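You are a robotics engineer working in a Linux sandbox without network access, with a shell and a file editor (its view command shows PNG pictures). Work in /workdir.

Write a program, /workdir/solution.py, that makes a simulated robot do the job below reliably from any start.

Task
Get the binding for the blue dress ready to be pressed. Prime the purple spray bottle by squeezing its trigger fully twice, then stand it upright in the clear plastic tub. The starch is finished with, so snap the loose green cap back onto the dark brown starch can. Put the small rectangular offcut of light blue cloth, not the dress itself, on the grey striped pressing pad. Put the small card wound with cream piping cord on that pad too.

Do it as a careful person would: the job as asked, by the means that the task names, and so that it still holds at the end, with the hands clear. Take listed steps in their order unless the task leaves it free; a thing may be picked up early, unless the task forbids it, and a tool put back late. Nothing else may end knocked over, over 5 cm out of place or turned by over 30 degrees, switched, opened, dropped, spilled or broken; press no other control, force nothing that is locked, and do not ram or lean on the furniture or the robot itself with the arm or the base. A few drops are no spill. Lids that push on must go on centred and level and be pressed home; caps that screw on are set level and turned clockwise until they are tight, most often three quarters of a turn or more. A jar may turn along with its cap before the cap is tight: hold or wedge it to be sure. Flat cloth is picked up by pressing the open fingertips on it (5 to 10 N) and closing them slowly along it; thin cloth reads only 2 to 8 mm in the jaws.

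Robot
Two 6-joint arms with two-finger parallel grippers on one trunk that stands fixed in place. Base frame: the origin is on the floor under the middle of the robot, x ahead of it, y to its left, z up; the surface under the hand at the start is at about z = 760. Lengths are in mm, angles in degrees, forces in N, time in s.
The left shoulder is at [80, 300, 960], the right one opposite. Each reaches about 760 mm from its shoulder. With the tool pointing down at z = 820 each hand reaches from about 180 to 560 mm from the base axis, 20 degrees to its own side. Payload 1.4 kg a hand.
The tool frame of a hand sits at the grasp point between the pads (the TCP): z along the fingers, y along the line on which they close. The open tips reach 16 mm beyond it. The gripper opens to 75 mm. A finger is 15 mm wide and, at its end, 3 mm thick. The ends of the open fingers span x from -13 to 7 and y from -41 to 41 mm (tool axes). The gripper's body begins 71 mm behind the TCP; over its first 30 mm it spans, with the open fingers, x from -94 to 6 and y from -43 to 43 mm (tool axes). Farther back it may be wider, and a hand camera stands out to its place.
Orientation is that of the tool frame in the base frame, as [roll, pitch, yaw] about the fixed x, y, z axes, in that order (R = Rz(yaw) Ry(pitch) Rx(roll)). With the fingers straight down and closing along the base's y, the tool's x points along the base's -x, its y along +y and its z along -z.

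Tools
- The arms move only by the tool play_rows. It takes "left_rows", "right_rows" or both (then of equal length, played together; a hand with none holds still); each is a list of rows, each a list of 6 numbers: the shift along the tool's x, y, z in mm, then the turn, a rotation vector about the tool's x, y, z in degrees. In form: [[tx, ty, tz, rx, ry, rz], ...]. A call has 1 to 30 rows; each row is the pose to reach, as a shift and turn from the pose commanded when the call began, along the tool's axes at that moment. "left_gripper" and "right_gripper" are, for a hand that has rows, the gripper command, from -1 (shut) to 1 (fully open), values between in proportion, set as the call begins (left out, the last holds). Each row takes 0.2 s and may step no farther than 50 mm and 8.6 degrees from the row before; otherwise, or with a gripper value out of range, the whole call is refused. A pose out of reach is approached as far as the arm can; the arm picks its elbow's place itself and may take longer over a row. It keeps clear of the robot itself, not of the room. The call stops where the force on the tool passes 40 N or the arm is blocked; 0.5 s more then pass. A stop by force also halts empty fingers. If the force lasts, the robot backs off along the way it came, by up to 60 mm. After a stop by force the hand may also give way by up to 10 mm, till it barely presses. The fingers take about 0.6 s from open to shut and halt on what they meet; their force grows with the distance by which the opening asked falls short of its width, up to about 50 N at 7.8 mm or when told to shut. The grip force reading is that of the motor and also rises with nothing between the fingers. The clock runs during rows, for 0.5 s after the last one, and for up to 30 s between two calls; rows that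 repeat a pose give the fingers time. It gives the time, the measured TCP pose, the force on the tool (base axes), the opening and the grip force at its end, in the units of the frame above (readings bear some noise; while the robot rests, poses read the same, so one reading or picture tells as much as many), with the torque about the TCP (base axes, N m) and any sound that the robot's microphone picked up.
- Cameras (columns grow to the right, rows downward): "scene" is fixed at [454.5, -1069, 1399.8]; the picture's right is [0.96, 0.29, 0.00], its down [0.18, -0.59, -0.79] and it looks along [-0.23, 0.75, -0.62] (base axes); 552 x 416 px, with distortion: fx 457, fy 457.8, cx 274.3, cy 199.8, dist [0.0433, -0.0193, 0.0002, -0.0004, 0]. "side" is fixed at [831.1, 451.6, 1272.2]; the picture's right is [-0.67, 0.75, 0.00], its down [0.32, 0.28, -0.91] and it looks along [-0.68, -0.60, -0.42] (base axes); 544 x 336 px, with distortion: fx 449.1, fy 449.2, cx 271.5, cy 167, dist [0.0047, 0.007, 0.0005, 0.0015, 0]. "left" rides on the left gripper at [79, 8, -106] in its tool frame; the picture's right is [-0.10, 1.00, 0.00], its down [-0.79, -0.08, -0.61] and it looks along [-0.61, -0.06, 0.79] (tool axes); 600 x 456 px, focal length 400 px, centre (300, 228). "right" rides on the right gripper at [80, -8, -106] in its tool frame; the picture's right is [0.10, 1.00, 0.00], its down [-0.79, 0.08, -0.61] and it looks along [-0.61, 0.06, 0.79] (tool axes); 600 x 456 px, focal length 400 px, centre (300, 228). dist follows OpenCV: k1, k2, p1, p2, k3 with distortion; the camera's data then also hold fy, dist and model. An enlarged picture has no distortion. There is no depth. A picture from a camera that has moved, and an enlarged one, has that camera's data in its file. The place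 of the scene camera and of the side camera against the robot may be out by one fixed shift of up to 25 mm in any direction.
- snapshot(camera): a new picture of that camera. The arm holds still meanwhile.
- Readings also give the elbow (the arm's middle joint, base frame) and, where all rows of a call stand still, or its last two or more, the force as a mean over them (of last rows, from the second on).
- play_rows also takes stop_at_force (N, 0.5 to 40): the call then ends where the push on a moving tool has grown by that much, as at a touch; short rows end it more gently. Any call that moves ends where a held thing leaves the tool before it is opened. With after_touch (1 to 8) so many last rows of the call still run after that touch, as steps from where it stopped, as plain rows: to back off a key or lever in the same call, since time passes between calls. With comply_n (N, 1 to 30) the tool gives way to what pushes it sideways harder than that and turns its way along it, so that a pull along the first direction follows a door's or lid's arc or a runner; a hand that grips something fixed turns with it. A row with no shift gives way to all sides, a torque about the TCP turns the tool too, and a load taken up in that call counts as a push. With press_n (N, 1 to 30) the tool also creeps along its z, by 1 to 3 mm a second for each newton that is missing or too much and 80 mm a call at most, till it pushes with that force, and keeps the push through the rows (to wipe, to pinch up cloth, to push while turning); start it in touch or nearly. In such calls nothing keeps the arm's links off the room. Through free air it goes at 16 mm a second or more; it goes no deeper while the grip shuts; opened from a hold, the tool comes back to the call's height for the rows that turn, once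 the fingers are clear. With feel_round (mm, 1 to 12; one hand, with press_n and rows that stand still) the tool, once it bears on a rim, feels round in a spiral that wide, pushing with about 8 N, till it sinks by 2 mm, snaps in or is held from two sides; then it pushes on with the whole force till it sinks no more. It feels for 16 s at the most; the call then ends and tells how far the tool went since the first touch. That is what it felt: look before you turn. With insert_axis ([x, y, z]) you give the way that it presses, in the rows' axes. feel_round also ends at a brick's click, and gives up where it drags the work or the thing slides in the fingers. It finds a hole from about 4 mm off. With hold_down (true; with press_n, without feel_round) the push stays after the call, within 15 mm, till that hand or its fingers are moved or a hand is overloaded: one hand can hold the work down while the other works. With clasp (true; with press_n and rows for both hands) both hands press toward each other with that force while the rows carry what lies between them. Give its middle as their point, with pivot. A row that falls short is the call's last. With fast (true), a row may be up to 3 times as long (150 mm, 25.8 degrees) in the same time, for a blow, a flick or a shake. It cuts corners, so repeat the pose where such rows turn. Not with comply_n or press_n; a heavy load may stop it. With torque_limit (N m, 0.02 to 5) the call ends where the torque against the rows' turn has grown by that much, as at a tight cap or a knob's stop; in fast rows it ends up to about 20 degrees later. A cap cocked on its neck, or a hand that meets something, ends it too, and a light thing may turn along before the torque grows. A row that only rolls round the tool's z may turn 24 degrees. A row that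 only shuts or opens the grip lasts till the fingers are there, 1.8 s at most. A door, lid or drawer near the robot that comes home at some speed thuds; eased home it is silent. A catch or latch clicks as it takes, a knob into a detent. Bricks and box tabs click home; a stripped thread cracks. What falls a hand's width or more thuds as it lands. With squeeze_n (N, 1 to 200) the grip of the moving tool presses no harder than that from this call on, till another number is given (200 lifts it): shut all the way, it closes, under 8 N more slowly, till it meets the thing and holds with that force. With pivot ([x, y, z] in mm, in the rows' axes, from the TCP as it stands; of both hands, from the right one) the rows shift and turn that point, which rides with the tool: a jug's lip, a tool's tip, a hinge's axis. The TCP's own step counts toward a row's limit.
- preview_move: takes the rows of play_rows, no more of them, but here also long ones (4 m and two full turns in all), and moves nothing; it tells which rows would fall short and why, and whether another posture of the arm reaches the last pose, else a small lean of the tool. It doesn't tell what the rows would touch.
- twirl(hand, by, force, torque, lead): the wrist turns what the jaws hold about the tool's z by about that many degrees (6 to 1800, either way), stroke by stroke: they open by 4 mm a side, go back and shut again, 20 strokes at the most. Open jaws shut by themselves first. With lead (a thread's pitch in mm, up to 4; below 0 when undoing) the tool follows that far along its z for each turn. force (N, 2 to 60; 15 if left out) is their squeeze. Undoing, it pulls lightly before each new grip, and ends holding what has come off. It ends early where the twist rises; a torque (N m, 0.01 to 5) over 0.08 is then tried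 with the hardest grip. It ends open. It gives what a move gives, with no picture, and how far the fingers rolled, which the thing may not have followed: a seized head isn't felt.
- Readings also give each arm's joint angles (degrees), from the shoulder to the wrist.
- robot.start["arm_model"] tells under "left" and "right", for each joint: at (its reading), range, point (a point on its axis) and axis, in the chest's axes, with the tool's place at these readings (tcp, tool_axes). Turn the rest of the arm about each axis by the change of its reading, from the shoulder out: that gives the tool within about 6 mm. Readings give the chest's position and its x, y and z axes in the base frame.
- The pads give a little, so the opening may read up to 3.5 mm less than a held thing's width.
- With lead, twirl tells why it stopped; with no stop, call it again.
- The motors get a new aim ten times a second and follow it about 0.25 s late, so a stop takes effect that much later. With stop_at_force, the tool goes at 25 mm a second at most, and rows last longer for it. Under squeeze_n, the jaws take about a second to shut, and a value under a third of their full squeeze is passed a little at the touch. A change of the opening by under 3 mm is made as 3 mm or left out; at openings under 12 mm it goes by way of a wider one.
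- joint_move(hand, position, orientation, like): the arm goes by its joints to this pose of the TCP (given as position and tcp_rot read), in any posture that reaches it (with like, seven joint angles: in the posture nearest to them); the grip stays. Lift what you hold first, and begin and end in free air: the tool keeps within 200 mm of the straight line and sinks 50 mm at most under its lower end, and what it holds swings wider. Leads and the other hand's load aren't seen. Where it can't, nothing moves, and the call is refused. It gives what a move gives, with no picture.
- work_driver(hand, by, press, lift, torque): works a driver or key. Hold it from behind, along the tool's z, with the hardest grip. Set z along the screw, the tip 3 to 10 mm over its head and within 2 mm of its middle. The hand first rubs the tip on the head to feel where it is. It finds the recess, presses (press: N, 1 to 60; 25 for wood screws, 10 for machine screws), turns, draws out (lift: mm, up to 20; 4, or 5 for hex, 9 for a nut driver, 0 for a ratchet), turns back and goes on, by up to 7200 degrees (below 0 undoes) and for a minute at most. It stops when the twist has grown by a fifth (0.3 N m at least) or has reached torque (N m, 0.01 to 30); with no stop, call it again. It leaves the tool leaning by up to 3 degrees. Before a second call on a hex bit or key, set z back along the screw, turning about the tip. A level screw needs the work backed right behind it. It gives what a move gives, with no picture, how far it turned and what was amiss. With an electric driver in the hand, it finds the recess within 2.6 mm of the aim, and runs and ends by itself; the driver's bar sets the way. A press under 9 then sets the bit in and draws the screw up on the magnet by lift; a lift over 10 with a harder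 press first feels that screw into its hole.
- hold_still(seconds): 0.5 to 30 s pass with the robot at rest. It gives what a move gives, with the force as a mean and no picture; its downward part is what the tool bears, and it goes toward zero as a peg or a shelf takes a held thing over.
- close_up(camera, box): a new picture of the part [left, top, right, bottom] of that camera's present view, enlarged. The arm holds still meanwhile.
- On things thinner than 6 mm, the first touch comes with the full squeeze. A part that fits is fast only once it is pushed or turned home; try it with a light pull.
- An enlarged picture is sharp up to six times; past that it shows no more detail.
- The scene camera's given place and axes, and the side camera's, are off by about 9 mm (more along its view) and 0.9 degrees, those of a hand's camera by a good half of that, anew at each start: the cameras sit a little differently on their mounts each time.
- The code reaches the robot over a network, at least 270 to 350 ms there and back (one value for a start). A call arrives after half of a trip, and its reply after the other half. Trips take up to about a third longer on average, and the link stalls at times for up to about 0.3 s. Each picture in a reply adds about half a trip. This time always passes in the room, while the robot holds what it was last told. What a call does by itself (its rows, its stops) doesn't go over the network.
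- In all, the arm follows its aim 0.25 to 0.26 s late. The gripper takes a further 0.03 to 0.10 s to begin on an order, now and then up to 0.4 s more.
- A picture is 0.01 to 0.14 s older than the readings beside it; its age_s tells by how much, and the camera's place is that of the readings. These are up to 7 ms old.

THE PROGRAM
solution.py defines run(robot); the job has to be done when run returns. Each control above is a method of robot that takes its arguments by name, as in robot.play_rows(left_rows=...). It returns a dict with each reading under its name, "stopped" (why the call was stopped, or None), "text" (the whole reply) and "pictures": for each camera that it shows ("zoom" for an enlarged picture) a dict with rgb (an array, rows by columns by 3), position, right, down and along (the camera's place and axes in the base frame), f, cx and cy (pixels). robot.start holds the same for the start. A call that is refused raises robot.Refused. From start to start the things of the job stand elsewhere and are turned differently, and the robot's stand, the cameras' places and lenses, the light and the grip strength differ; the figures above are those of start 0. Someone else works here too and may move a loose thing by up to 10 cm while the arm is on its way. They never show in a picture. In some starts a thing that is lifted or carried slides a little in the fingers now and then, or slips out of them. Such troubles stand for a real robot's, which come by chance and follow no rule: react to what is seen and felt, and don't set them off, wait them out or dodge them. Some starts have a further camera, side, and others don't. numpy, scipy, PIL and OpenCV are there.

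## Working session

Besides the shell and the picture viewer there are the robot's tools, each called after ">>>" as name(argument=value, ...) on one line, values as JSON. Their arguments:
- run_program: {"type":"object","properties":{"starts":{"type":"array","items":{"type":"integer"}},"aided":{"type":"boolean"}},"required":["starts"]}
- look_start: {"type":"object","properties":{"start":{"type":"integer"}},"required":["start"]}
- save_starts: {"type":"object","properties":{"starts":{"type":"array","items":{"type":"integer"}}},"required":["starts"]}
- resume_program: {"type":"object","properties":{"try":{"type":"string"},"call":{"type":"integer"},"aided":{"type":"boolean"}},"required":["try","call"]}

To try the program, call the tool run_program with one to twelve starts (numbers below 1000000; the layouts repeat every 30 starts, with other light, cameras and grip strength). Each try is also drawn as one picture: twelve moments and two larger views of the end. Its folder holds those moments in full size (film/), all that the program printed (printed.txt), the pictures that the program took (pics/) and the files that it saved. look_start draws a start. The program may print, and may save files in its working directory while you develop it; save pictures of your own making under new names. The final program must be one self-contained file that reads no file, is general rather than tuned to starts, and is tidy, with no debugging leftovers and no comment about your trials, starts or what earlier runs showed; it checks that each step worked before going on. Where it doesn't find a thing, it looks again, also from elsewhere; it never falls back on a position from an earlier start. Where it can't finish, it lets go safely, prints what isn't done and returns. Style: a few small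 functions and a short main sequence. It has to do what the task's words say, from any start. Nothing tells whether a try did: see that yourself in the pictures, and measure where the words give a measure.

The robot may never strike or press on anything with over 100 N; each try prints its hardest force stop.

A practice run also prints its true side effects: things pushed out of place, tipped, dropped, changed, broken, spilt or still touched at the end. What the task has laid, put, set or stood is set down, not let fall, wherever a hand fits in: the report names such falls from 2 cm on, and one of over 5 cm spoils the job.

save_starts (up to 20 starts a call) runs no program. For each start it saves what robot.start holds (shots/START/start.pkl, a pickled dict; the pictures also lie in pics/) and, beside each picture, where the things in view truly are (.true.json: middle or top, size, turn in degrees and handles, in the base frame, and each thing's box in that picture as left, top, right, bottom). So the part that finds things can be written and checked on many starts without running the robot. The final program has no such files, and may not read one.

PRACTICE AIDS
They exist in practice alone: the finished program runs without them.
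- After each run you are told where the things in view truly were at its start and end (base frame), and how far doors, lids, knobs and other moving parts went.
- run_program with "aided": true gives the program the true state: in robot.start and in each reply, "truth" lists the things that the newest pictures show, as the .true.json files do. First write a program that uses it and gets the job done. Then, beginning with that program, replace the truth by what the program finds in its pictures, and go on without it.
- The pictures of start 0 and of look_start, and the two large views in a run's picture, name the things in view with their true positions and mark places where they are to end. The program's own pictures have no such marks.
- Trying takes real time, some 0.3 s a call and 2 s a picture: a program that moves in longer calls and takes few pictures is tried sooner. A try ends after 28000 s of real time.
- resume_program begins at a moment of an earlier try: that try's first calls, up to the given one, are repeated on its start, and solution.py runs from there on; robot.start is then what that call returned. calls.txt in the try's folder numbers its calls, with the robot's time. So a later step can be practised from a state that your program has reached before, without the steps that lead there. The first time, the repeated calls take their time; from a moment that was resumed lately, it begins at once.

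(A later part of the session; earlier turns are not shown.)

View /workdir/view/s.png

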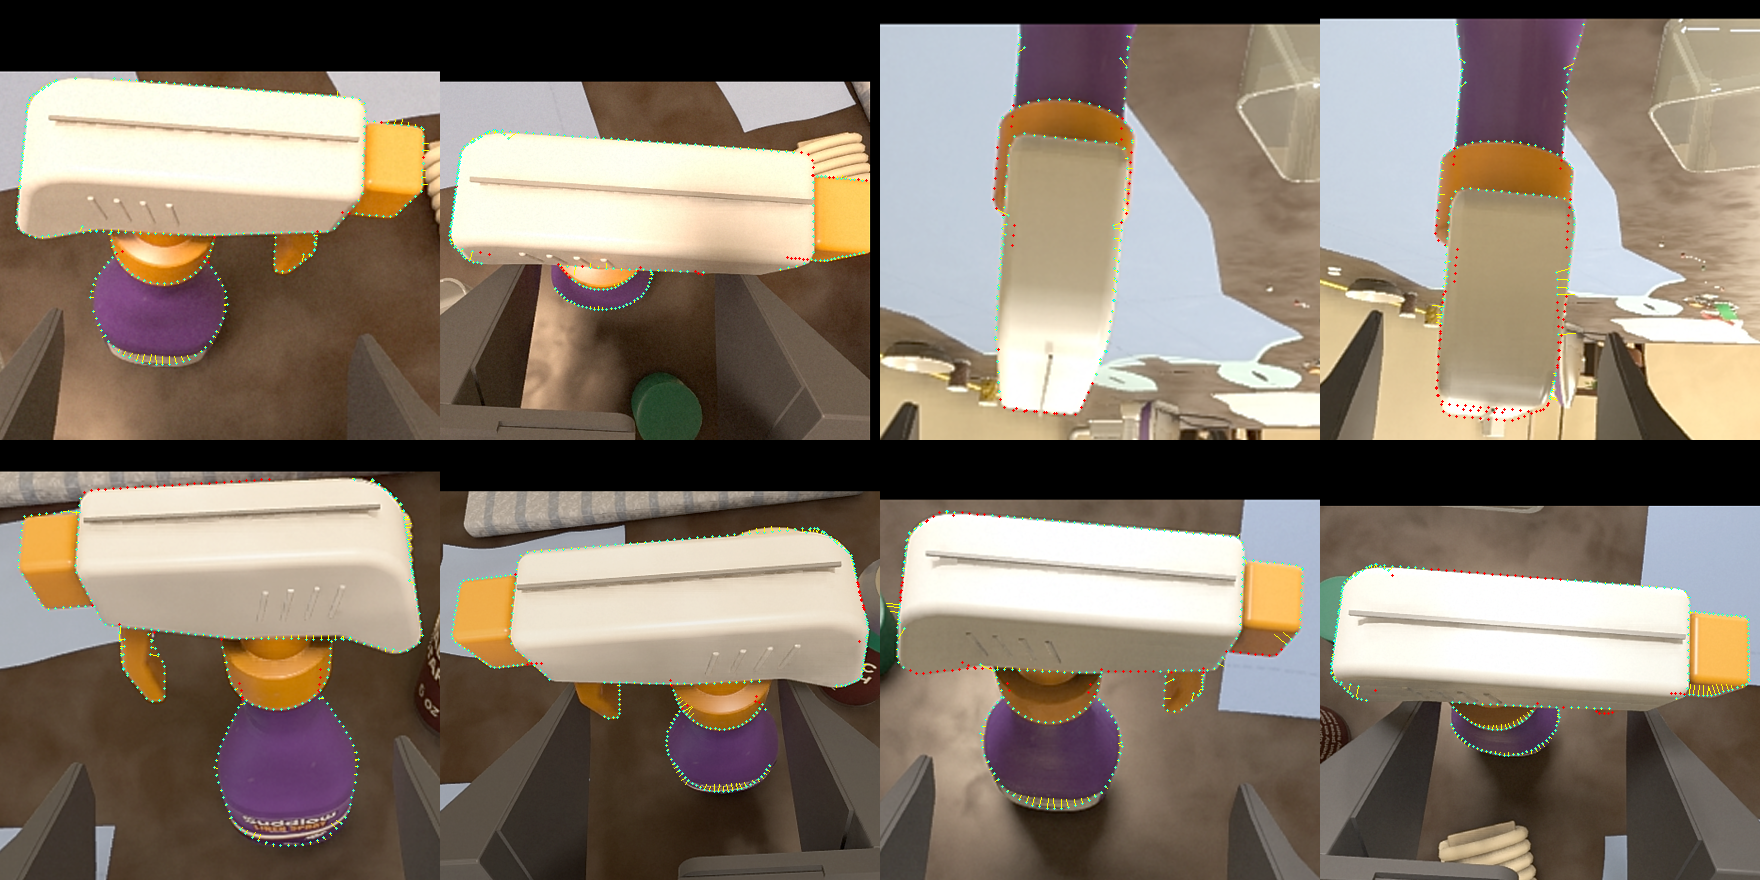

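```bash
cd /workdir/dev; ls; wc -l src/*; cat src/10_geom.py src/20_shapes.py src/30_kin.py
```

```text
ba0.py
ba_005_start11.pkl
ba_005_start3.pkl
ba_005_start4.pkl
c1.py
c2.py
c3.py
c4.py
c5.py
c6.py
c7.py
c8.py
cal.pkl
common.py
f1.py
f2.py
f3.py
fake.py
fit0.py
k1.py
k2.py
kin.py
kin0.py
lg.sh
lib.py
m.pkl
m1.py
mk.py
pf.sh
r1.py
src
t1.py
t2.py
t3.py
t4.py
t5.py
true_cams.pkl
true_mounts.pkl
v1.py
v2.py
v3.py
v4.py
v5.py
x_aid.py
x_dbg.py
x_sq.py
x_survey.py
x_t.py
   86 src/10_geom.py
   83 src/20_shapes.py
   96 src/30_kin.py
  148 src/40_arm.py
  121 src/50_plan.py
  104 src/60_view.py
   71 src/70_calib.py
  177 src/75_find.py
  100 src/78_look.py
  150 src/80_handle.py
   64 src/90_bottle.py
 1200 total
"""Get the binding ready to be pressed: prime and stow the spray bottle, cap the starch can,
and put the offcut and the card of cord on the pressing pad.

Lengths are in mm, angles in degrees, poses are 4 x 4 matrices in the base frame.
"""
import itertools
import math
from collections import namedtuple

import cv2
import numpy as np
from scipy.optimize import least_squares
from scipy.spatial import ConvexHull
from scipy.spatial.distance import cdist
from scipy.spatial.transform import Rotation

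TABLE = 760.0
UP = np.array([0.0, 0.0, 1.0])


class Trouble(Exception):
    """A step did not work out; the text says why."""


# ---------------------------------------------------------------- geometry

def turn(axis, angle):
    c, s = math.cos(math.radians(angle)), math.sin(math.radians(angle))
    i, j = {"x": (1, 2), "y": (2, 0), "z": (0, 1)}[axis]
    pose = np.eye(4)
    pose[i, i], pose[i, j], pose[j, i], pose[j, j] = c, -s, s, c
    return pose


def shift(x=0.0, y=0.0, z=0.0):
    pose = np.eye(4)
    pose[:3, 3] = x, y, z
    return pose


def from_row(row):
    pose = shift(*row[:3])
    pose[:3, :3] = cv2.Rodrigues(np.radians(np.asarray(row[3:], float)))[0]
    return pose


def to_row(pose):
    return np.r_[pose[:3, 3], Rotation.from_matrix(pose[:3, :3]).as_rotvec(degrees=True)]


def inverse(pose):
    return np.linalg.inv(pose)


def apply(pose, points):
    return np.asarray(points, float) @ pose[:3, :3].T + pose[:3, 3]


def place(pose):
    return pose[:3, 3]


def heading(vector):
    return math.degrees(math.atan2(vector[1], vector[0]))


def lean(pose):
    """The angle between a pose's z axis and the vertical."""
    return math.degrees(math.acos(np.clip(pose[2, 2], -1, 1)))


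def length(vector):
    return np.linalg.norm(vector, axis=-1)


def wrap(angle, period=360):
    return (angle + period / 2) % period - period / 2


def between(start, end, step=12.0, angle=4.0):
    """Poses along the straight way from start to end, the end included."""
    row = to_row(inverse(start) @ end)
    count = max(1, math.ceil(max(length(row[:3]) / step, length(row[3:]) / angle)))
    return [start @ from_row(row * k / count) for k in range(1, count + 1)]


# ---------------------------------------------------------------- shapes of the things

def rings(*levels):
    """Points on level ellipses, each given as (height, radius) or (height, radius x, radius y)."""
    a = np.linspace(0, 2 * np.pi, 20, endpoint=False)
    return np.vstack([np.c_[r[0] * np.cos(a), r[-1] * np.sin(a), z + 0 * a] for z, *r in levels])


def slab(outline, width, radius=1.0):
    """Points on an outline in x and z that is given a width in y and then padded all round by the radius."""
    ways = np.array([way for way in itertools.product((-1, 0, 1), repeat=3) if any(way)])
    return np.vstack([(x, side * width / 2, z) + radius * way / length(way)
                      for x, z in outline for side in (-1, 1) for way in ways if way[1] * side >= 0])


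def box(xs, ys, zs):
    return np.array(list(itertools.product(xs, ys, zs)), float)


def rounded(z, half_x, half_y, radius):
    """Points on a level rectangle with round corners."""
    a = np.radians([corner + k for corner in (0, 90, 180, 270) for k in (1, 30, 60, 89)])
    return np.c_[np.sign(np.cos(a)) * (half_x - radius) + radius * np.cos(a),
                 np.sign(np.sin(a)) * (half_y - radius) + radius * np.sin(a), z + 0 * a]


class Part:
    """A convex piece of one colour."""

    def __init__(self, colour, points):
        hull = ConvexHull(points)
        self.colour, self.points = colour, points[hull.vertices]
        self.planes = np.unique(hull.equations.round(4), axis=0)
        self.low, self.high = points.min(0), points.max(0)

    def gap(self, points, radii):
        """The least distance to these spheres; below zero where they cut into the part."""
        rough = length(np.maximum(0, np.maximum(self.low - points, points - self.high))) - radii
        near = rough < 40
        if not near.any():
            return 40.0
        exact = (points[near] @ self.planes[:, :3].T + self.planes[:, 3]).max(1) - radii[near]
        return float(np.where(exact > 0, np.maximum(exact, rough[near]), exact).min())

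    def entry(self, eye, points):
        """At what share of the way from the eye to each point a line of sight enters the part; infinite if never."""
        outside = self.planes[:, :3] @ eye + self.planes[:, 3] + 0.3
        nearing = (eye - points) @ self.planes[:, :3].T + 1e-9
        enter = np.where(nearing > 0, outside / nearing, 0).max(1)
        leave = np.where(nearing < 0, outside / nearing, np.inf).min(1)
        return np.where(enter < leave, enter, np.inf)


# Each thing's origin is the middle of its foot. The bottle's nozzle points along its -x.
SHAPES = {
    "bottle": [Part("purple", rings((0, 28, 21), (5, 31, 23.5), (58, 31, 23.5), (75, 27, 21), (116, 13.5))),
               Part("purple", rings((116, 13.4), (140, 13.3))),
               Part("orange", rings((140, 16.3), (159, 16.3))),
               Part("orange", rings((159, 10.5), (169, 10.5))),
               Part("white", slab([(-43.5, 180), (-43.5, 202), (23, 198), (17, 168), (-8, 170)], 22)),
               Part("white", slab([(23, 198), (32, 190), (40, 162), (35, 157), (17, 168)], 22)),
               Part("orange", box((-57.5, -43.5), (-8, 8), (183, 199))),
               Part("orange", slab([(-41, 179), (-30, 176), (-37.5, 154), (-46, 154)], 12)),
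               Part("orange", slab([(-46, 154), (-37.5, 154), (-37.5, 133), (-43, 133)], 12))],
    "can": [Part("brown", rings((0, 25.7), (82, 25.7))),
            Part("green", rings((82, 25.7), (96.5, 25.7))),
            Part(None, rings((96.5, 25.7), (107.5, 20))),
            Part("bright", rings((108, 20.5), (113, 7))),
            Part(None, rings((113, 7), (125, 5))),
            Part("bright", rings((125, 5.5), (136, 5.5)))],
    "cap": [Part("green", rings((0, 22.5), (34, 22.5)))],
    "card": [Part("cream", np.vstack([box((-35, 35), (-24, 24), (14, 16)), box((-29, 29), (-30, 30), (11, 19)),
                                      box((-29, 29), (-20, 20), (3, 27)), box((-29, 29), (-7, 7), (0, 30))]))],
    "tub": [Part("pale", np.vstack([rounded(0, 58, 38, 10), rounded(50, 65, 45, 13)]))],
    "pad": [Part("pale", box((-180, 180), (-145, 145), (0, 21)))],
}
OUTLINES = {name: Part(None, box(*zip(np.min([p.low for p in parts], 0), np.max([p.high for p in parts], 0))))
            for name, parts in SHAPES.items()}
PAD_HEIGHT, TUB_FLOOR, CAP_SEAT = 21.0, 4.0, 105.0
ROUND = ("can", "cap")
CROSSBAR = Part(None, box((-60, 185), (-425, 425), (835, 895)))


# ---------------------------------------------------------------- the arms' build

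FINGERS_DOWN = np.diag([-1.0, 1.0, -1.0, 1.0])
JOINT_LOW = np.array([-120, -60, -64, -178, -88, -118.0])
JOINT_HIGH = np.array([120, 118, 85, -2, 88, 118.0])
JOINT_AXES = ("z", "y", "y", "y", "x", "z")
JOINT_SIGNS = (1, 1, 1, 1, -1, -1)
LINKS = ((20, 0, 0), (0, 0, 264), (245, 0, 60), (0, 0, -74), (0, 0, 0), (-44, 0, -166.3))
PARKED = np.array([0, -42, 24, -10, 0, 0.0])
FRICTION_LAG = np.array([0.25, 0.55, 0.35, 0.45, 0.35, 0.3])
BACKLASH = np.array([0.15, 0, 0, 0, 0.07, 0.06])
FULL_OPENING = 75.0
FINGERTIP = 15.5
# A finger's sections: tool z, how far it extends towards -x, and its thickness.
FINGER = np.array([(15.5, -4.5, 2.5), (0, -18, 6), (-16, -32, 10), (-39, -56, 19), (-50, -76, 25),
                   (-56, -94, 28), (-72, -94, 28)])


def link_frames(base, joints):
    """The frame after each joint, and last the tool's."""
    frames, frame = [], shift(*base)
    for axis, sign, angle, link in zip(JOINT_AXES, JOINT_SIGNS, joints, LINKS):
        frames.append(frame @ turn(axis, sign * angle))
        frame = frames[-1] @ shift(*link)
    return frames + [frame @ FINGERS_DOWN]


def solve_joints(base, tool, stretch=False):
    """The elbow-up joint angles for a tool pose, or None beyond the arm's length."""
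    wrist = tool @ FINGERS_DOWN @ shift(44, 0, 166.3)
    x, y, z = place(wrist) - base
    swing = heading((x, y))
    m = turn("z", -swing) @ wrist
    pitch = math.atan2(m[0, 2], m[2, 2])
    out, up = math.hypot(x, y) - 20 + 74 * math.sin(pitch), z + 74 * math.cos(pitch)
    span, upper, fore = math.hypot(out, up), 264.0, math.hypot(245, 60)
    if not (stretch or 60 < span < upper + fore):
        return None
    span = min(span, upper + fore - 1e-6)
    shoulder = math.atan2(out, up) - math.acos((upper ** 2 + span ** 2 - fore ** 2) / (2 * upper * span))
    forearm = math.atan2(out - upper * math.sin(shoulder), up - upper * math.cos(shoulder)) - math.atan2(245, 60)
    return np.r_[swing, np.degrees([shoulder, forearm - shoulder, pitch - forearm,
                                    math.asin(np.clip(m[1, 2], -1, 1)), -math.atan2(m[1, 0], m[1, 1])])]


def freedom(joints):
    """How far the nearest joint is from the end of its range."""
    return min((joints - JOINT_LOW).min(), (JOINT_HIGH - joints).min())


def sag(joints):
    """How far the arm's weight bends the joints beyond their readings."""
    return np.array([0, 1.05, 0, -0.8, -0.33, 0]) * np.sin(np.radians([0, joints[1], 0, joints[1:4].sum(), joints[4], 0]))


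def spheres(points, radius):
    points = np.atleast_2d(points)
    return np.c_[points, np.full(len(points), float(radius))]


def finger_spheres():
    found = []
    for z in (15, 11, 7, 3, -1, -6, -11, -17, -24, -32, -41, -51, -62):
        back, thick = (np.interp(-z, -FINGER[:, 0], FINGER[:, k]) for k in (1, 2))
        r = thick / 2
        found += [(x, r, z, r) for x in np.linspace(7 - r, back + 1.3 * r, 2 + int((7 - back) / (4 + r)))]
    return np.array(found)


FINGER_SPHERES = finger_spheres()
PALM_SPHERES = np.vstack([spheres(box((-83, -57, -31, -5), (-33, -11, 11, 33), (-80,)), 14),
                          spheres(box((-44,), (0,), (-105, -130, -160, -185)), 32), spheres((-82, 0, -100), 18)])
CAMERA_SPHERES = np.vstack([spheres(box(range(0, 80, 15), (0,), (-125,)), 12),
                            spheres(box((88,), (-8, 8), (-122,)), 18)])
CROSSBAR_SPHERES = spheres(box(range(-35, 170, 28), range(-400, 401, 25), (870,)), 25)


def hand_spheres(opening):
    """Spheres (x, y, z, radius) that fill the hand, in the tool frame."""
    finger = FINGER_SPHERES + (0, opening / 2, 0, 0)
    return np.vstack([finger, finger * (1, -1, 1, 1), PALM_SPHERES, CAMERA_SPHERES])


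def moved(pose, balls):
    return np.c_[apply(pose, balls[:, :3]), balls[:, 3]]


def sphere_gap(these, those):
    return float((cdist(these[:, :3], those[:, :3]) - these[:, None, 3] - those[:, 3]).min())


def pointing(yaw, tilt, roll=0.0):
    """Fingers down, tilted away from the camera's side towards the heading yaw."""
    return turn("z", yaw) @ turn("y", -tilt) @ turn("x", roll) @ FINGERS_DOWN
```

```bash
cd /workdir/dev; cat src/40_arm.py src/50_plan.py
```

```text
# ---------------------------------------------------------------- moving an arm

class Arm:
    """One arm. Joint angles are those that the motors read; poses are where the hand truly is."""

    def __init__(self, robot, name):
        self.robot, self.name = robot, name
        self.side = 1 if name == "left" else -1
        self.base = np.array([60.0, 300.0 * self.side, 960.0])
        self.footing, self.offsets, self.slack = np.eye(4), np.zeros(6), np.zeros(6)
        at, m = robot.start["arm_model"][name]["at"], -self.side
        self.motors = np.array([m * at[0], at[1], at[3] - 90, at[4] - 90, m * (at[5] - 90), m * at[6]])
        self.take_in(robot.start)
        self.command = self.read_pose(self.motors)
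        self.command_known = False
        self.given_mount = inverse(self.command) @ camera_pose(robot.start["pictures"][name])
        self.mount, self.cast = self.given_mount, np.float32([-0.05, 0.1, 5.1])
        self.load, self.hold, self.held_at = None, None, 0.0
        self.bulks = {}

    def reading(self, what):
        return np.array(self.reply[f"{self.name}_{what}"], float)

    def read_pose(self, joints):
        return link_frames(self.base, joints)[-1]

    def frames(self, joints):
        return self.footing @ link_frames(self.base, joints + self.offsets + sag(joints))

    def take_in(self, reply):
        """Note a reply's readings, and on which side of its backlash each joint now stands."""
        self.reply, before = reply, self.motors
        pose = shift(*self.reading("position"))
        pose[:3, :3] = Rotation.from_euler("xyz", self.reading("tcp_rot"), degrees=True).as_matrix()
        self.motors = solve_joints(self.base, pose, stretch=True)
        self.slack = np.clip(self.slack + before - self.motors, -BACKLASH, BACKLASH)
        self.joints = self.motors + self.slack
        return not reply.get("stopped")

    @property
    def tool(self):
        return self.frames(self.joints)[-1]

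    @property
    def opening(self):
        return float(self.reading("grip_width"))

    def reach(self, tool, spare=3.0):
        """The joint angles for this pose, or None if it leaves a joint less than spare to its end."""
        joints = solve_joints(self.base, inverse(self.footing) @ tool)
        if joints is None:
            return None
        joints = joints - self.offsets - sag(joints - self.offsets)
        return joints if freedom(joints) >= spare else None

    def reach_all(self, tools, spare=3.0):
        path = []
        for tool in tools:
            path.append(self.reach(tool, spare))
            if path[-1] is None or np.abs(path[-1] - path[max(0, len(path) - 2)]).max() > 45:
                return None
        return path

    def body(self, joints, opening):
        """Spheres that fill the hand, the wrist, and the links up to the wrist."""
        f = self.frames(joints)
        shoulder, elbow, wrist = (place(frame) for frame in f[1:4])
        links = np.vstack([spheres([self.base - 45 * UP, shoulder], 48),
                           spheres(np.linspace(shoulder, elbow, 7), 38),
                           spheres(np.linspace(apply(f[2], (0, 0, 50)), apply(f[2], (195, 0, 60)), 6), 38)])
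        motors = spheres([wrist, apply(f[3], (68, 0, -70))], 44)
        return moved(f[-1], hand_spheres(opening)), motors, links

    def bulk(self, parked):
        """A few spheres that cover the whole arm, parked or as it stands."""
        key = "parked" if parked else self.reply["clock"]
        if key not in self.bulks:
            hand, motors, links = self.body(PARKED if parked else self.joints, FULL_OPENING)
            tips = hand[[0, len(FINGER_SPHERES)]] + (0, 0, 0, 20)
            self.bulks[key] = np.vstack([hand[hand[:, 3] > 9], tips, motors, links])
        return self.bulks[key]

    def play(self, commands, **options):
        """Send these commanded poses as the rows of one call."""
        rows = [to_row(inverse(self.command) @ pose).round(3).tolist() for pose in commands]
        if not self.take_in(self.robot.play_rows(**{f"{self.name}_rows": rows}, **options)):
            line = [p for a, b in zip([self.command] + commands, commands) for p in between(a, b, 0.5)]
            commands = [min(line, key=lambda pose: length(place(pose) - self.reading("position")))]
            self.command_known = False
        self.command = commands[-1]
        return not self.reply["stopped"]

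    def resync(self):
        """In free air, command the present pose outright, so that rows start from a known one."""
        if self.command_known:
            return
        q, m = self.motors, -self.side
        pose = self.read_pose(q)
        try:
            reply = self.robot.joint_move(
                hand=self.name, position=place(pose).tolist(),
                orientation=Rotation.from_matrix(pose[:3, :3]).as_euler("xyz", degrees=True).tolist(),
                like=[float(a) for a in (m * q[0], q[1], 0, q[2] + 90, q[3] + 90, m * q[4] + 90, m * q[5])])
            self.command, self.command_known = pose, self.take_in(reply)
        except self.robot.Refused:
            pass

    def follow(self, path, speed=200.0, **options):
        """Go through these joint angles, leading each joint by its friction; False if stopped."""
        path = np.array([self.joints] + list(path))
        poses = [self.read_pose(q) for q in path]
        steps = np.array([to_row(inverse(a) @ b) for a, b in zip(poses, poses[1:])])
        way = np.r_[0, np.cumsum(np.maximum(length(steps[:, :3]), 6 * length(steps[:, 3:])) + 1e-6)]
        count = math.ceil(way[-1] / (0.2 * speed)) + 2
        pace = np.minimum(1, np.minimum(np.arange(count) + 1, count - np.arange(count)) / 3)
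        marks = np.r_[0, np.cumsum(pace)] / pace.sum() * way[-1]
        commands = []
        for mark in marks[1:]:
            q, behind = (np.array([np.interp(s, way, angles) for angles in path.T]) for s in (mark, mark - 8))
            pose = self.read_pose(q + FRICTION_LAG * np.tanh((q - behind) / 0.15))
            commands += between(commands[-1] if commands else self.command, pose, 48, 8.2)
        return all(self.play(commands[k:k + 30], **options) for k in range(0, len(commands), 30))

    def slide(self, tool, speed=80.0, **options):
        """Go straight to this pose."""
        path = self.reach_all(between(self.tool, tool), spare=-1)
        if path is None:
            raise Trouble("the arm does not reach that far")
        return self.follow(path, speed, **options)

    def settle(self, tool, within=1.2, point=(0, 0, 0)):
        """Nudge the joints through their friction until that point of the tool is in its place."""
        goal, extra = self.reach(tool, spare=-1), np.zeros(6)
        if goal is None:
            raise Trouble("the arm does not reach that far")
        for _ in range(7):
            miss = goal - self.joints
            if length(apply(self.tool, point) - apply(tool, point)) < within and np.abs(miss).max() < 0.8:
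                return
            self.play([self.read_pose(goal + 0.8 * FRICTION_LAG * np.tanh(miss / 0.1) + extra)])
            extra += 0.7 * (goal - self.joints)

    def set_grip(self, opening, squeeze=200):
        """Move the fingers and return the opening at which they stop."""
        self.play([self.command] * 2, squeeze_n=squeeze, **{f"{self.name}_gripper": 2 * opening / FULL_OPENING - 1})
        return self.opening


# ---------------------------------------------------------------- keeping clear

class Room:
    """The robot's arms and what it knows of the things around them."""

    def __init__(self, robot):
        self.robot = robot
        self.arms = [Arm(robot, "left"), Arm(robot, "right")]
        self.poses, self.offcut, self.squeezes = {}, None, 0
        self.floor = TABLE + 212  # until the things are found, all below this counts as taken
        self.random = np.random.default_rng(0)

    def other(self, arm):
        return self.arms[arm is self.arms[0]]

    def besides(self, name):
        return {thing: pose for thing, pose in self.poses.items() if thing != name}

    def gap_to_things(self, balls, ignore=()):
        gaps = [CROSSBAR.gap(balls[:, :3], balls[:, 3])]
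        for name, pose in self.poses.items():
            local = apply(inverse(pose), balls[:, :3])
            if name not in ignore and OUTLINES[name].gap(local, balls[:, 3]) < 40:
                gaps += [part.gap(local, balls[:, 3]) for part in SHAPES[name]]
        return min(gaps)

    def clearance(self, arm, joints, opening=None, ignore=(), parked=False):
        """The least distance from the arm to the table, the things and the robot itself.

        With parked, the other arm is taken to be out of the way.
        """
        hand, motors, links = arm.body(joints, arm.opening if opening is None else opening)
        moving = np.vstack([hand, motors, links[5:]])
        lowest = moving[moving[:, 3] > 6] if "table" in ignore else moving
        gaps = [(lowest[:, 2] - lowest[:, 3]).min() - self.floor,
                self.gap_to_things(moving, (arm.load, *ignore)), length(moving[:, :2]).min() - 130,
                sphere_gap(hand[hand[:, 3] < 30], links) + 10, sphere_gap(hand[-2:], motors) + 15]
        return min(*gaps, sphere_gap(moving[moving[:, 3] > 9], self.other(arm).bulk(parked)) - 25)

    def route(self, arm, goal):
        """A clear path in joint angles for the empty hand, or None."""
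        start = arm.joints
        ends = [(q, self.clearance(arm, q) - 1) for q in (start, goal)]

        def clear(q):
            return self.clearance(arm, q) >= min(20, *(gap + 0.3 * np.abs(q - end).max() for end, gap in ends))

        def detour():
            shares = np.sort(self.random.uniform(-0.2, 1.2, self.random.integers(1, 3))).clip(0, 1)
            spread = self.random.uniform(0.2, 1.5) * np.array([15, 15, 15, 20, 20, 20])
            rise = self.random.uniform(0, 1) * np.array([0, -25, 0, 10, 0, 0])
            return [np.clip(start + s * (goal - start) + rise + self.random.normal(0, spread),
                            JOINT_LOW + 4, JOINT_HIGH - 4) for s in shares]

        ways = [np.array([start, *stops, goal]) for stops in [[]] + [detour() for _ in range(600)]]
        for way in sorted(ways, key=lambda way: length(np.diff(way, axis=0) * (2, 2, 2, 1, 1, 0.5)).sum()):
            path = [q for a, b in zip(way, way[1:]) for q in np.linspace(a, b, 2 + int(np.abs(a - b).max() / 2))[1:]]
            if all(clear(path[k]) for k in self.random.permutation(len(path))):
                return path
        return None

    def travel(self, arm, goal):
        """Take the empty hand to these joint angles, sending the other arm aside if it is in the way."""
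        arm.resync()
        free = self.clearance(arm, goal) >= min(20, self.clearance(arm, goal, parked=True))
        path = self.route(arm, goal) if free else None
        if path is None and self.park(self.other(arm)):
            path = self.route(arm, goal)
        if path is None:
            raise Trouble("there is no clear way for the arm")
        if not arm.follow(path):
            raise Trouble("the arm was stopped on its way")

    def park(self, arm):
        """Fold an arm back in front of its shoulder; False if it is there already."""
        if np.abs(arm.joints - PARKED).max() < 4:
            return False
        arm.resync()
        path = self.route(arm, PARKED)
        return path is not None and arm.follow(path)


def lookouts():
    """Many postures with the first joint at zero, and the tool's pose in each, seen from the arm's base."""
    joints = np.random.default_rng(1).uniform([0, -30, -50, -90, -35, -110], [0, 70, 60, -6, 35, 110], (30000, 6))
    joints = joints[np.abs(joints[:, 1:4].sum(1) + 5) < 40]
    tools = np.array([link_frames((0, 0, 0), q)[-1] for q in joints])
    useful = (np.abs(tools[:, 2, 3]) < 140) & (tools[:, 0, 3] > 150)
    return joints[useful], tools[useful]


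LOOKOUT_JOINTS, LOOKOUT_TOOLS = lookouts()


def outlook(room, arm, target, distance, wrist=None, unlike=()):
    """Joint angles from which the arm's camera looks down on the target, or None.

    wrist gives the angles wished for its last two joints; unlike lists camera places to keep away from.
    """
    cameras = LOOKOUT_TOOLS @ arm.mount
    high = LOOKOUT_TOOLS[:, 2, 3] + arm.base[2] > room.floor + 36
    choices = []
    for swing in heading(target - arm.base) + np.arange(-60, 61, 6):
        frame = shift(*arm.base) @ turn("z", swing)
        sight = apply(inverse(frame), target) - cameras[:, :3, 3]
        seen = np.einsum("ni,nij->nj", sight, cameras[:, :3, :3])
        aside = length(seen[:, :2] / np.maximum(seen[:, 2:], 1) - (0, -0.28))
        joints = LOOKOUT_JOINTS + (swing, 0, 0, 0, 0, 0)
        cost = (400 * aside ** 2 + 60 * np.abs(np.log(length(sight) / distance)) + 80 * sight[:, 2] / length(sight)
                + 0.05 * length(joints - arm.joints))
        if wrist is not None:
            cost += 0.5 * length((joints[:, 4:] - wrist) * (1.5, 1))
        for eye in unlike:
            cost += 0.3 * np.maximum(0, 130 - length(apply(frame, cameras[:, :3, 3]) - eye))
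        keep = high & (aside < 0.4)
        choices.append(np.c_[cost[keep], joints[keep]])
    choices = np.vstack(choices)
    best = choices[np.argsort(choices[:, 0])[:600], 1:]
    return next((q for q in best if room.clearance(arm, q, parked=True) >= 22), None)
```

```bash
cd /workdir/dev; cat src/60_view.py src/70_calib.py
```

```text
# ---------------------------------------------------------------- pictures

def camera_pose(picture):
    pose = shift(*picture["position"])
    pose[:3, :3] = Rotation.from_matrix(np.c_[picture["right"], picture["down"], picture["along"]]).as_matrix()
    return pose


def blur(image, sigma):
    return cv2.GaussianBlur(np.float32(image), (0, 0), sigma)


def grow(mask, by):
    """Widen a mask by so many pixels, or narrow it if that is below zero."""
    disc = cv2.getStructuringElement(cv2.MORPH_ELLIPSE, (2 * abs(by) + 1,) * 2)
    return (cv2.dilate if by > 0 else cv2.erode)(np.uint8(mask), disc) > 0


def sample(image, pixels):
    """The picture's values at these places; zero outside it."""
    flat = np.float32(pixels).clip(-9, 9999).reshape(-1, pixels.shape[-2], 2)
    return cv2.remap(np.float32(image), flat, None, cv2.INTER_LINEAR).reshape(pixels.shape[:-1] + image.shape[2:])


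def ramp(values, none, full):
    return np.clip((values - none) / (full - none), 0, 1)


def tints(rgb):
    """For each pixel, the logarithms of red over green, of blue over green, and of the brightness."""
    logs = np.log(blur(rgb, 1) + 4)
    return np.dstack([logs[..., 0] - logs[..., 1], logs[..., 2] - logs[..., 1], logs.mean(2)])


def balance(views):
    """The tint of the light blue cloth, by which a camera's colour cast is known."""
    pixels = np.vstack([view.tints[view.free][::7] for view in views])
    pixels = pixels[(pixels[:, 2] > 4.4) & (np.abs(pixels[:, 0] + pixels[:, 1]) < 0.35)]
    blueness = pixels[:, 1] - pixels[:, 0]
    return np.median(pixels[blueness > np.percentile(blueness, 96) - 0.06], axis=0)


# How well a tint (red, blue, light), taken against that of the cloth, fits each colour.
COLOURS = {
    "purple": lambda r, b, light: ramp(r, 0.25, 0.4) * ramp(b, -0.1, 0.1),
    "orange": lambda r, b, light: ramp(r, 0.3, 0.4) * ramp(r + b, -0.25, -0.4) * ramp(light, -2, -1.6),
    "green": lambda r, b, light: ramp(r, 0.06, -0.06) * ramp(r + b, -0.15, -0.25),
    "brown": lambda r, b, light: ramp(r + b, 0.05, 0.25) * ramp(b, -0.1, -0.22),
    "white": lambda r, b, light: (ramp(r, 0.34, 0.26) * ramp(r + b, -0.45, -0.35) * ramp(light, -1.0, -0.6)
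                                  * np.maximum(ramp(r - b, 0.12, 0.2), ramp(light, 0.2, 0.27))),
    "bright": lambda r, b, light: 2 * light.clip(-1.2, 0.4),
    "blue": lambda r, b, light: ramp(r - b, 0.2, 0.13) * ramp(np.abs(r + b), 0.25, 0.15) * ramp(light, -1.7, -1.3),
    "pale": lambda r, b, light: ramp(np.abs(r - b - 0.36), 0.2, 0.14) * ramp(r, 0, 0.06) * ramp(light, -1.5, -1.1),
    "cream": lambda r, b, light: (ramp(r - b, 0.46, 0.54) * ramp(r + b, -0.09, -0.14) * ramp(light, -1.2, -0.8)
                                  * ramp(np.abs(r - 0.25), 0.2, 0.14)),
    "table": lambda r, b, light: (r > 0.22) & (b < -0.27) & (r - b < 1.15) & (r + b < 0.1) & (light < -0.55),
}


class View:
    """A picture from a hand's camera."""

    def __init__(self, room, arm, picture=None):
        picture = picture or room.robot.snapshot(camera=arm.name)["pictures"][arm.name]
        self.arm, self.joints, self.rgb = arm, arm.joints, picture["rgb"]
        self.focal, self.centre = picture["f"], np.array([picture["cx"], picture["cy"]]) - 0.5
        self.pose, self.tints, self.masks = self.locate(), tints(self.rgb), {}
        hand = hand_spheres(arm.opening)[:-len(CAMERA_SPHERES)] + (0, 0, 0, 5)
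        other = room.other(arm)
        rest = np.vstack([*other.body(other.joints, other.opening), CROSSBAR_SPHERES]) + (0, 0, 0, 10)
        self.free = ~self.covered_by(np.vstack([moved(arm.tool, hand), rest]))

    def locate(self):
        return self.arm.frames(self.joints)[-1] @ self.arm.mount

    def mask(self, colour):
        if colour not in self.masks:
            self.masks[colour] = np.float32(COLOURS[colour](*(self.tints - self.arm.cast).transpose(2, 0, 1)))
        return self.masks[colour]

    def project(self, points):
        seen = (points - place(self.pose)) @ self.pose[:3, :3]
        return self.centre + self.focal * seen[..., :2] / np.maximum(seen[..., 2:], 10)

    def on_level(self, pixels, z):
        """Where the lines of sight through these pixels meet the height z."""
        rays = np.c_[(pixels - self.centre) / self.focal, np.ones(len(pixels))] @ self.pose[:3, :3].T
        return place(self.pose) + rays * (z - self.pose[2, 3]) / rays[:, 2:]

    def silhouette(self, name, pose):
        mask = np.zeros(self.rgb.shape[:2], np.uint8)
        for part in SHAPES[name]:
            cv2.fillConvexPoly(mask, cv2.convexHull(np.int32(self.project(apply(pose, part.points)))), 1)
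        return mask > 0

    def covered_by(self, balls):
        mask = np.zeros(self.rgb.shape[:2], np.uint8)
        depths = apply(inverse(self.pose), balls[:, :3])[:, 2]
        for pixel, depth, radius in zip(self.project(balls[:, :3]), depths, balls[:, 3]):
            if depth > radius:
                cv2.circle(mask, np.int32(pixel).tolist(), int(self.focal * radius / depth), 1, -1)
        return mask > 0


# ---------------------------------------------------------------- learning the arms' errors

GRID_STEP = 1.5
GRID = np.stack(np.meshgrid(np.arange(0, 860, GRID_STEP), np.arange(-760, 560, GRID_STEP), [TABLE]), -1)[:, :, 0]
# An arm's errors: the shift and turn of its foot, the offsets of its joints, the shift and turn of its camera.
USUAL_ERRORS = np.array([[0, 0, -2, 0, -1.1, 0], [0, 0.7, 0, 0.7, 0, 0], [0, 0, 0, 0, 0, 0]])
ERROR_SPREAD = np.array([[3, 3, 3, 0.3, 0.45, 0.01], [0.4, 0.4, 0.7, 2.2, 2, 2.5], [3, 3, 4.5, 0.3, 0.3, 0.3]])


def table_grain(view):
    """The pattern of the table top as if seen from straight above, and where it shows."""
    pixels = view.project(GRID)
    steep = length(GRID - place(view.pose)) < 2.6 * (view.pose[2, 3] - TABLE)
    bare = grow(grow(view.mask("table"), 1) & view.free, -4)
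    mask = np.float32((sample(bare, pixels) > 0.99) & steep)

    def mean(image, sigma):
        return blur(image * mask, sigma) / (blur(mask, sigma) + 1e-4)

    grey = sample(blur(np.log(view.rgb.mean(2) + 8), 0.8), pixels)
    grain = mean(grey, 1) - mean(grey, 5)
    return grain / np.sqrt(mean(grain ** 2, 7) + 1e-4) * mask, mask


def match_grain(first, second, search, half=14):
    """Pairs of places on the table where two patterns look alike."""
    common = cv2.blur(first[1] * second[1], (2 * half + 1,) * 2) > 0.7
    edge, pairs = half + search, []
    for y, x in edge + half * np.argwhere(common[edge:-edge:half, edge:-edge:half]):
        score = cv2.matchTemplate(second[0][y - edge:y + edge + 1, x - edge:x + edge + 1],
                                  first[0][y - half:y + half + 1, x - half:x + half + 1], cv2.TM_CCORR_NORMED)
        _, best, _, (i, j) = cv2.minMaxLoc(score)
        if best > 0.6 and 0 < min(i, j) and max(i, j) < 2 * search:
            di, dj = ((a - c) / (2 * (a - 2 * b + c) - 1e-9) for a, b, c in (score[j, i - 1:i + 2], score[j - 1:j + 2, i]))
            pairs.append((GRID[y, x], GRID[y, x] + GRID_STEP * np.array([i + di - search, j + dj - search, 0])))
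    pairs = np.array(pairs).reshape(-1, 2, 3)
    if len(pairs) >= 10:
        agree = cv2.findHomography(pairs[:, 0, :2], pairs[:, 1, :2], cv2.RANSAC, 1.8)[1][:, 0] > 0
        if agree.sum() >= 10:
            return pairs[agree][::1 + agree.sum() // 40]
    return pairs[:0]


def calibrate(arms, views):
    """Find the joints' and cameras' fixed errors, so that all views agree on the table's pattern."""

    def assume(errors):
        for arm, (footing, offsets, mount) in zip(arms, USUAL_ERRORS + errors.reshape(2, 3, 6) * ERROR_SPREAD):
            arm.footing = shift(*arm.base) @ from_row(footing) @ shift(*-arm.base)
            arm.offsets, arm.mount = offsets, arm.given_mount @ from_row(mount)
        for view in views:
            view.pose = view.locate()

    def misses(errors):
        assume(errors)
        return np.concatenate([(b.project(a.on_level(here, TABLE)) - there).ravel() for a, b, here, there in matches])

    errors = np.zeros(2 * ERROR_SPREAD.size)
    for search in (26, 5):
        grains = [table_grain(view) for view in views]
        matches = []
        for (a, first), (b, second) in itertools.combinations(zip(views, grains), 2):
            pairs = match_grain(first, second, search)
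            matches.append((a, b, a.project(pairs[:, 0]), b.project(pairs[:, 1])))
        for tolerance in (search, search / 3, search / 8):
            weights = 1 / np.hypot(1, misses(errors) / tolerance)
            errors = least_squares(lambda e: np.r_[weights * misses(e), 2 * e], errors, max_nfev=8).x
        assume(errors)
    return np.abs(misses(errors))
```

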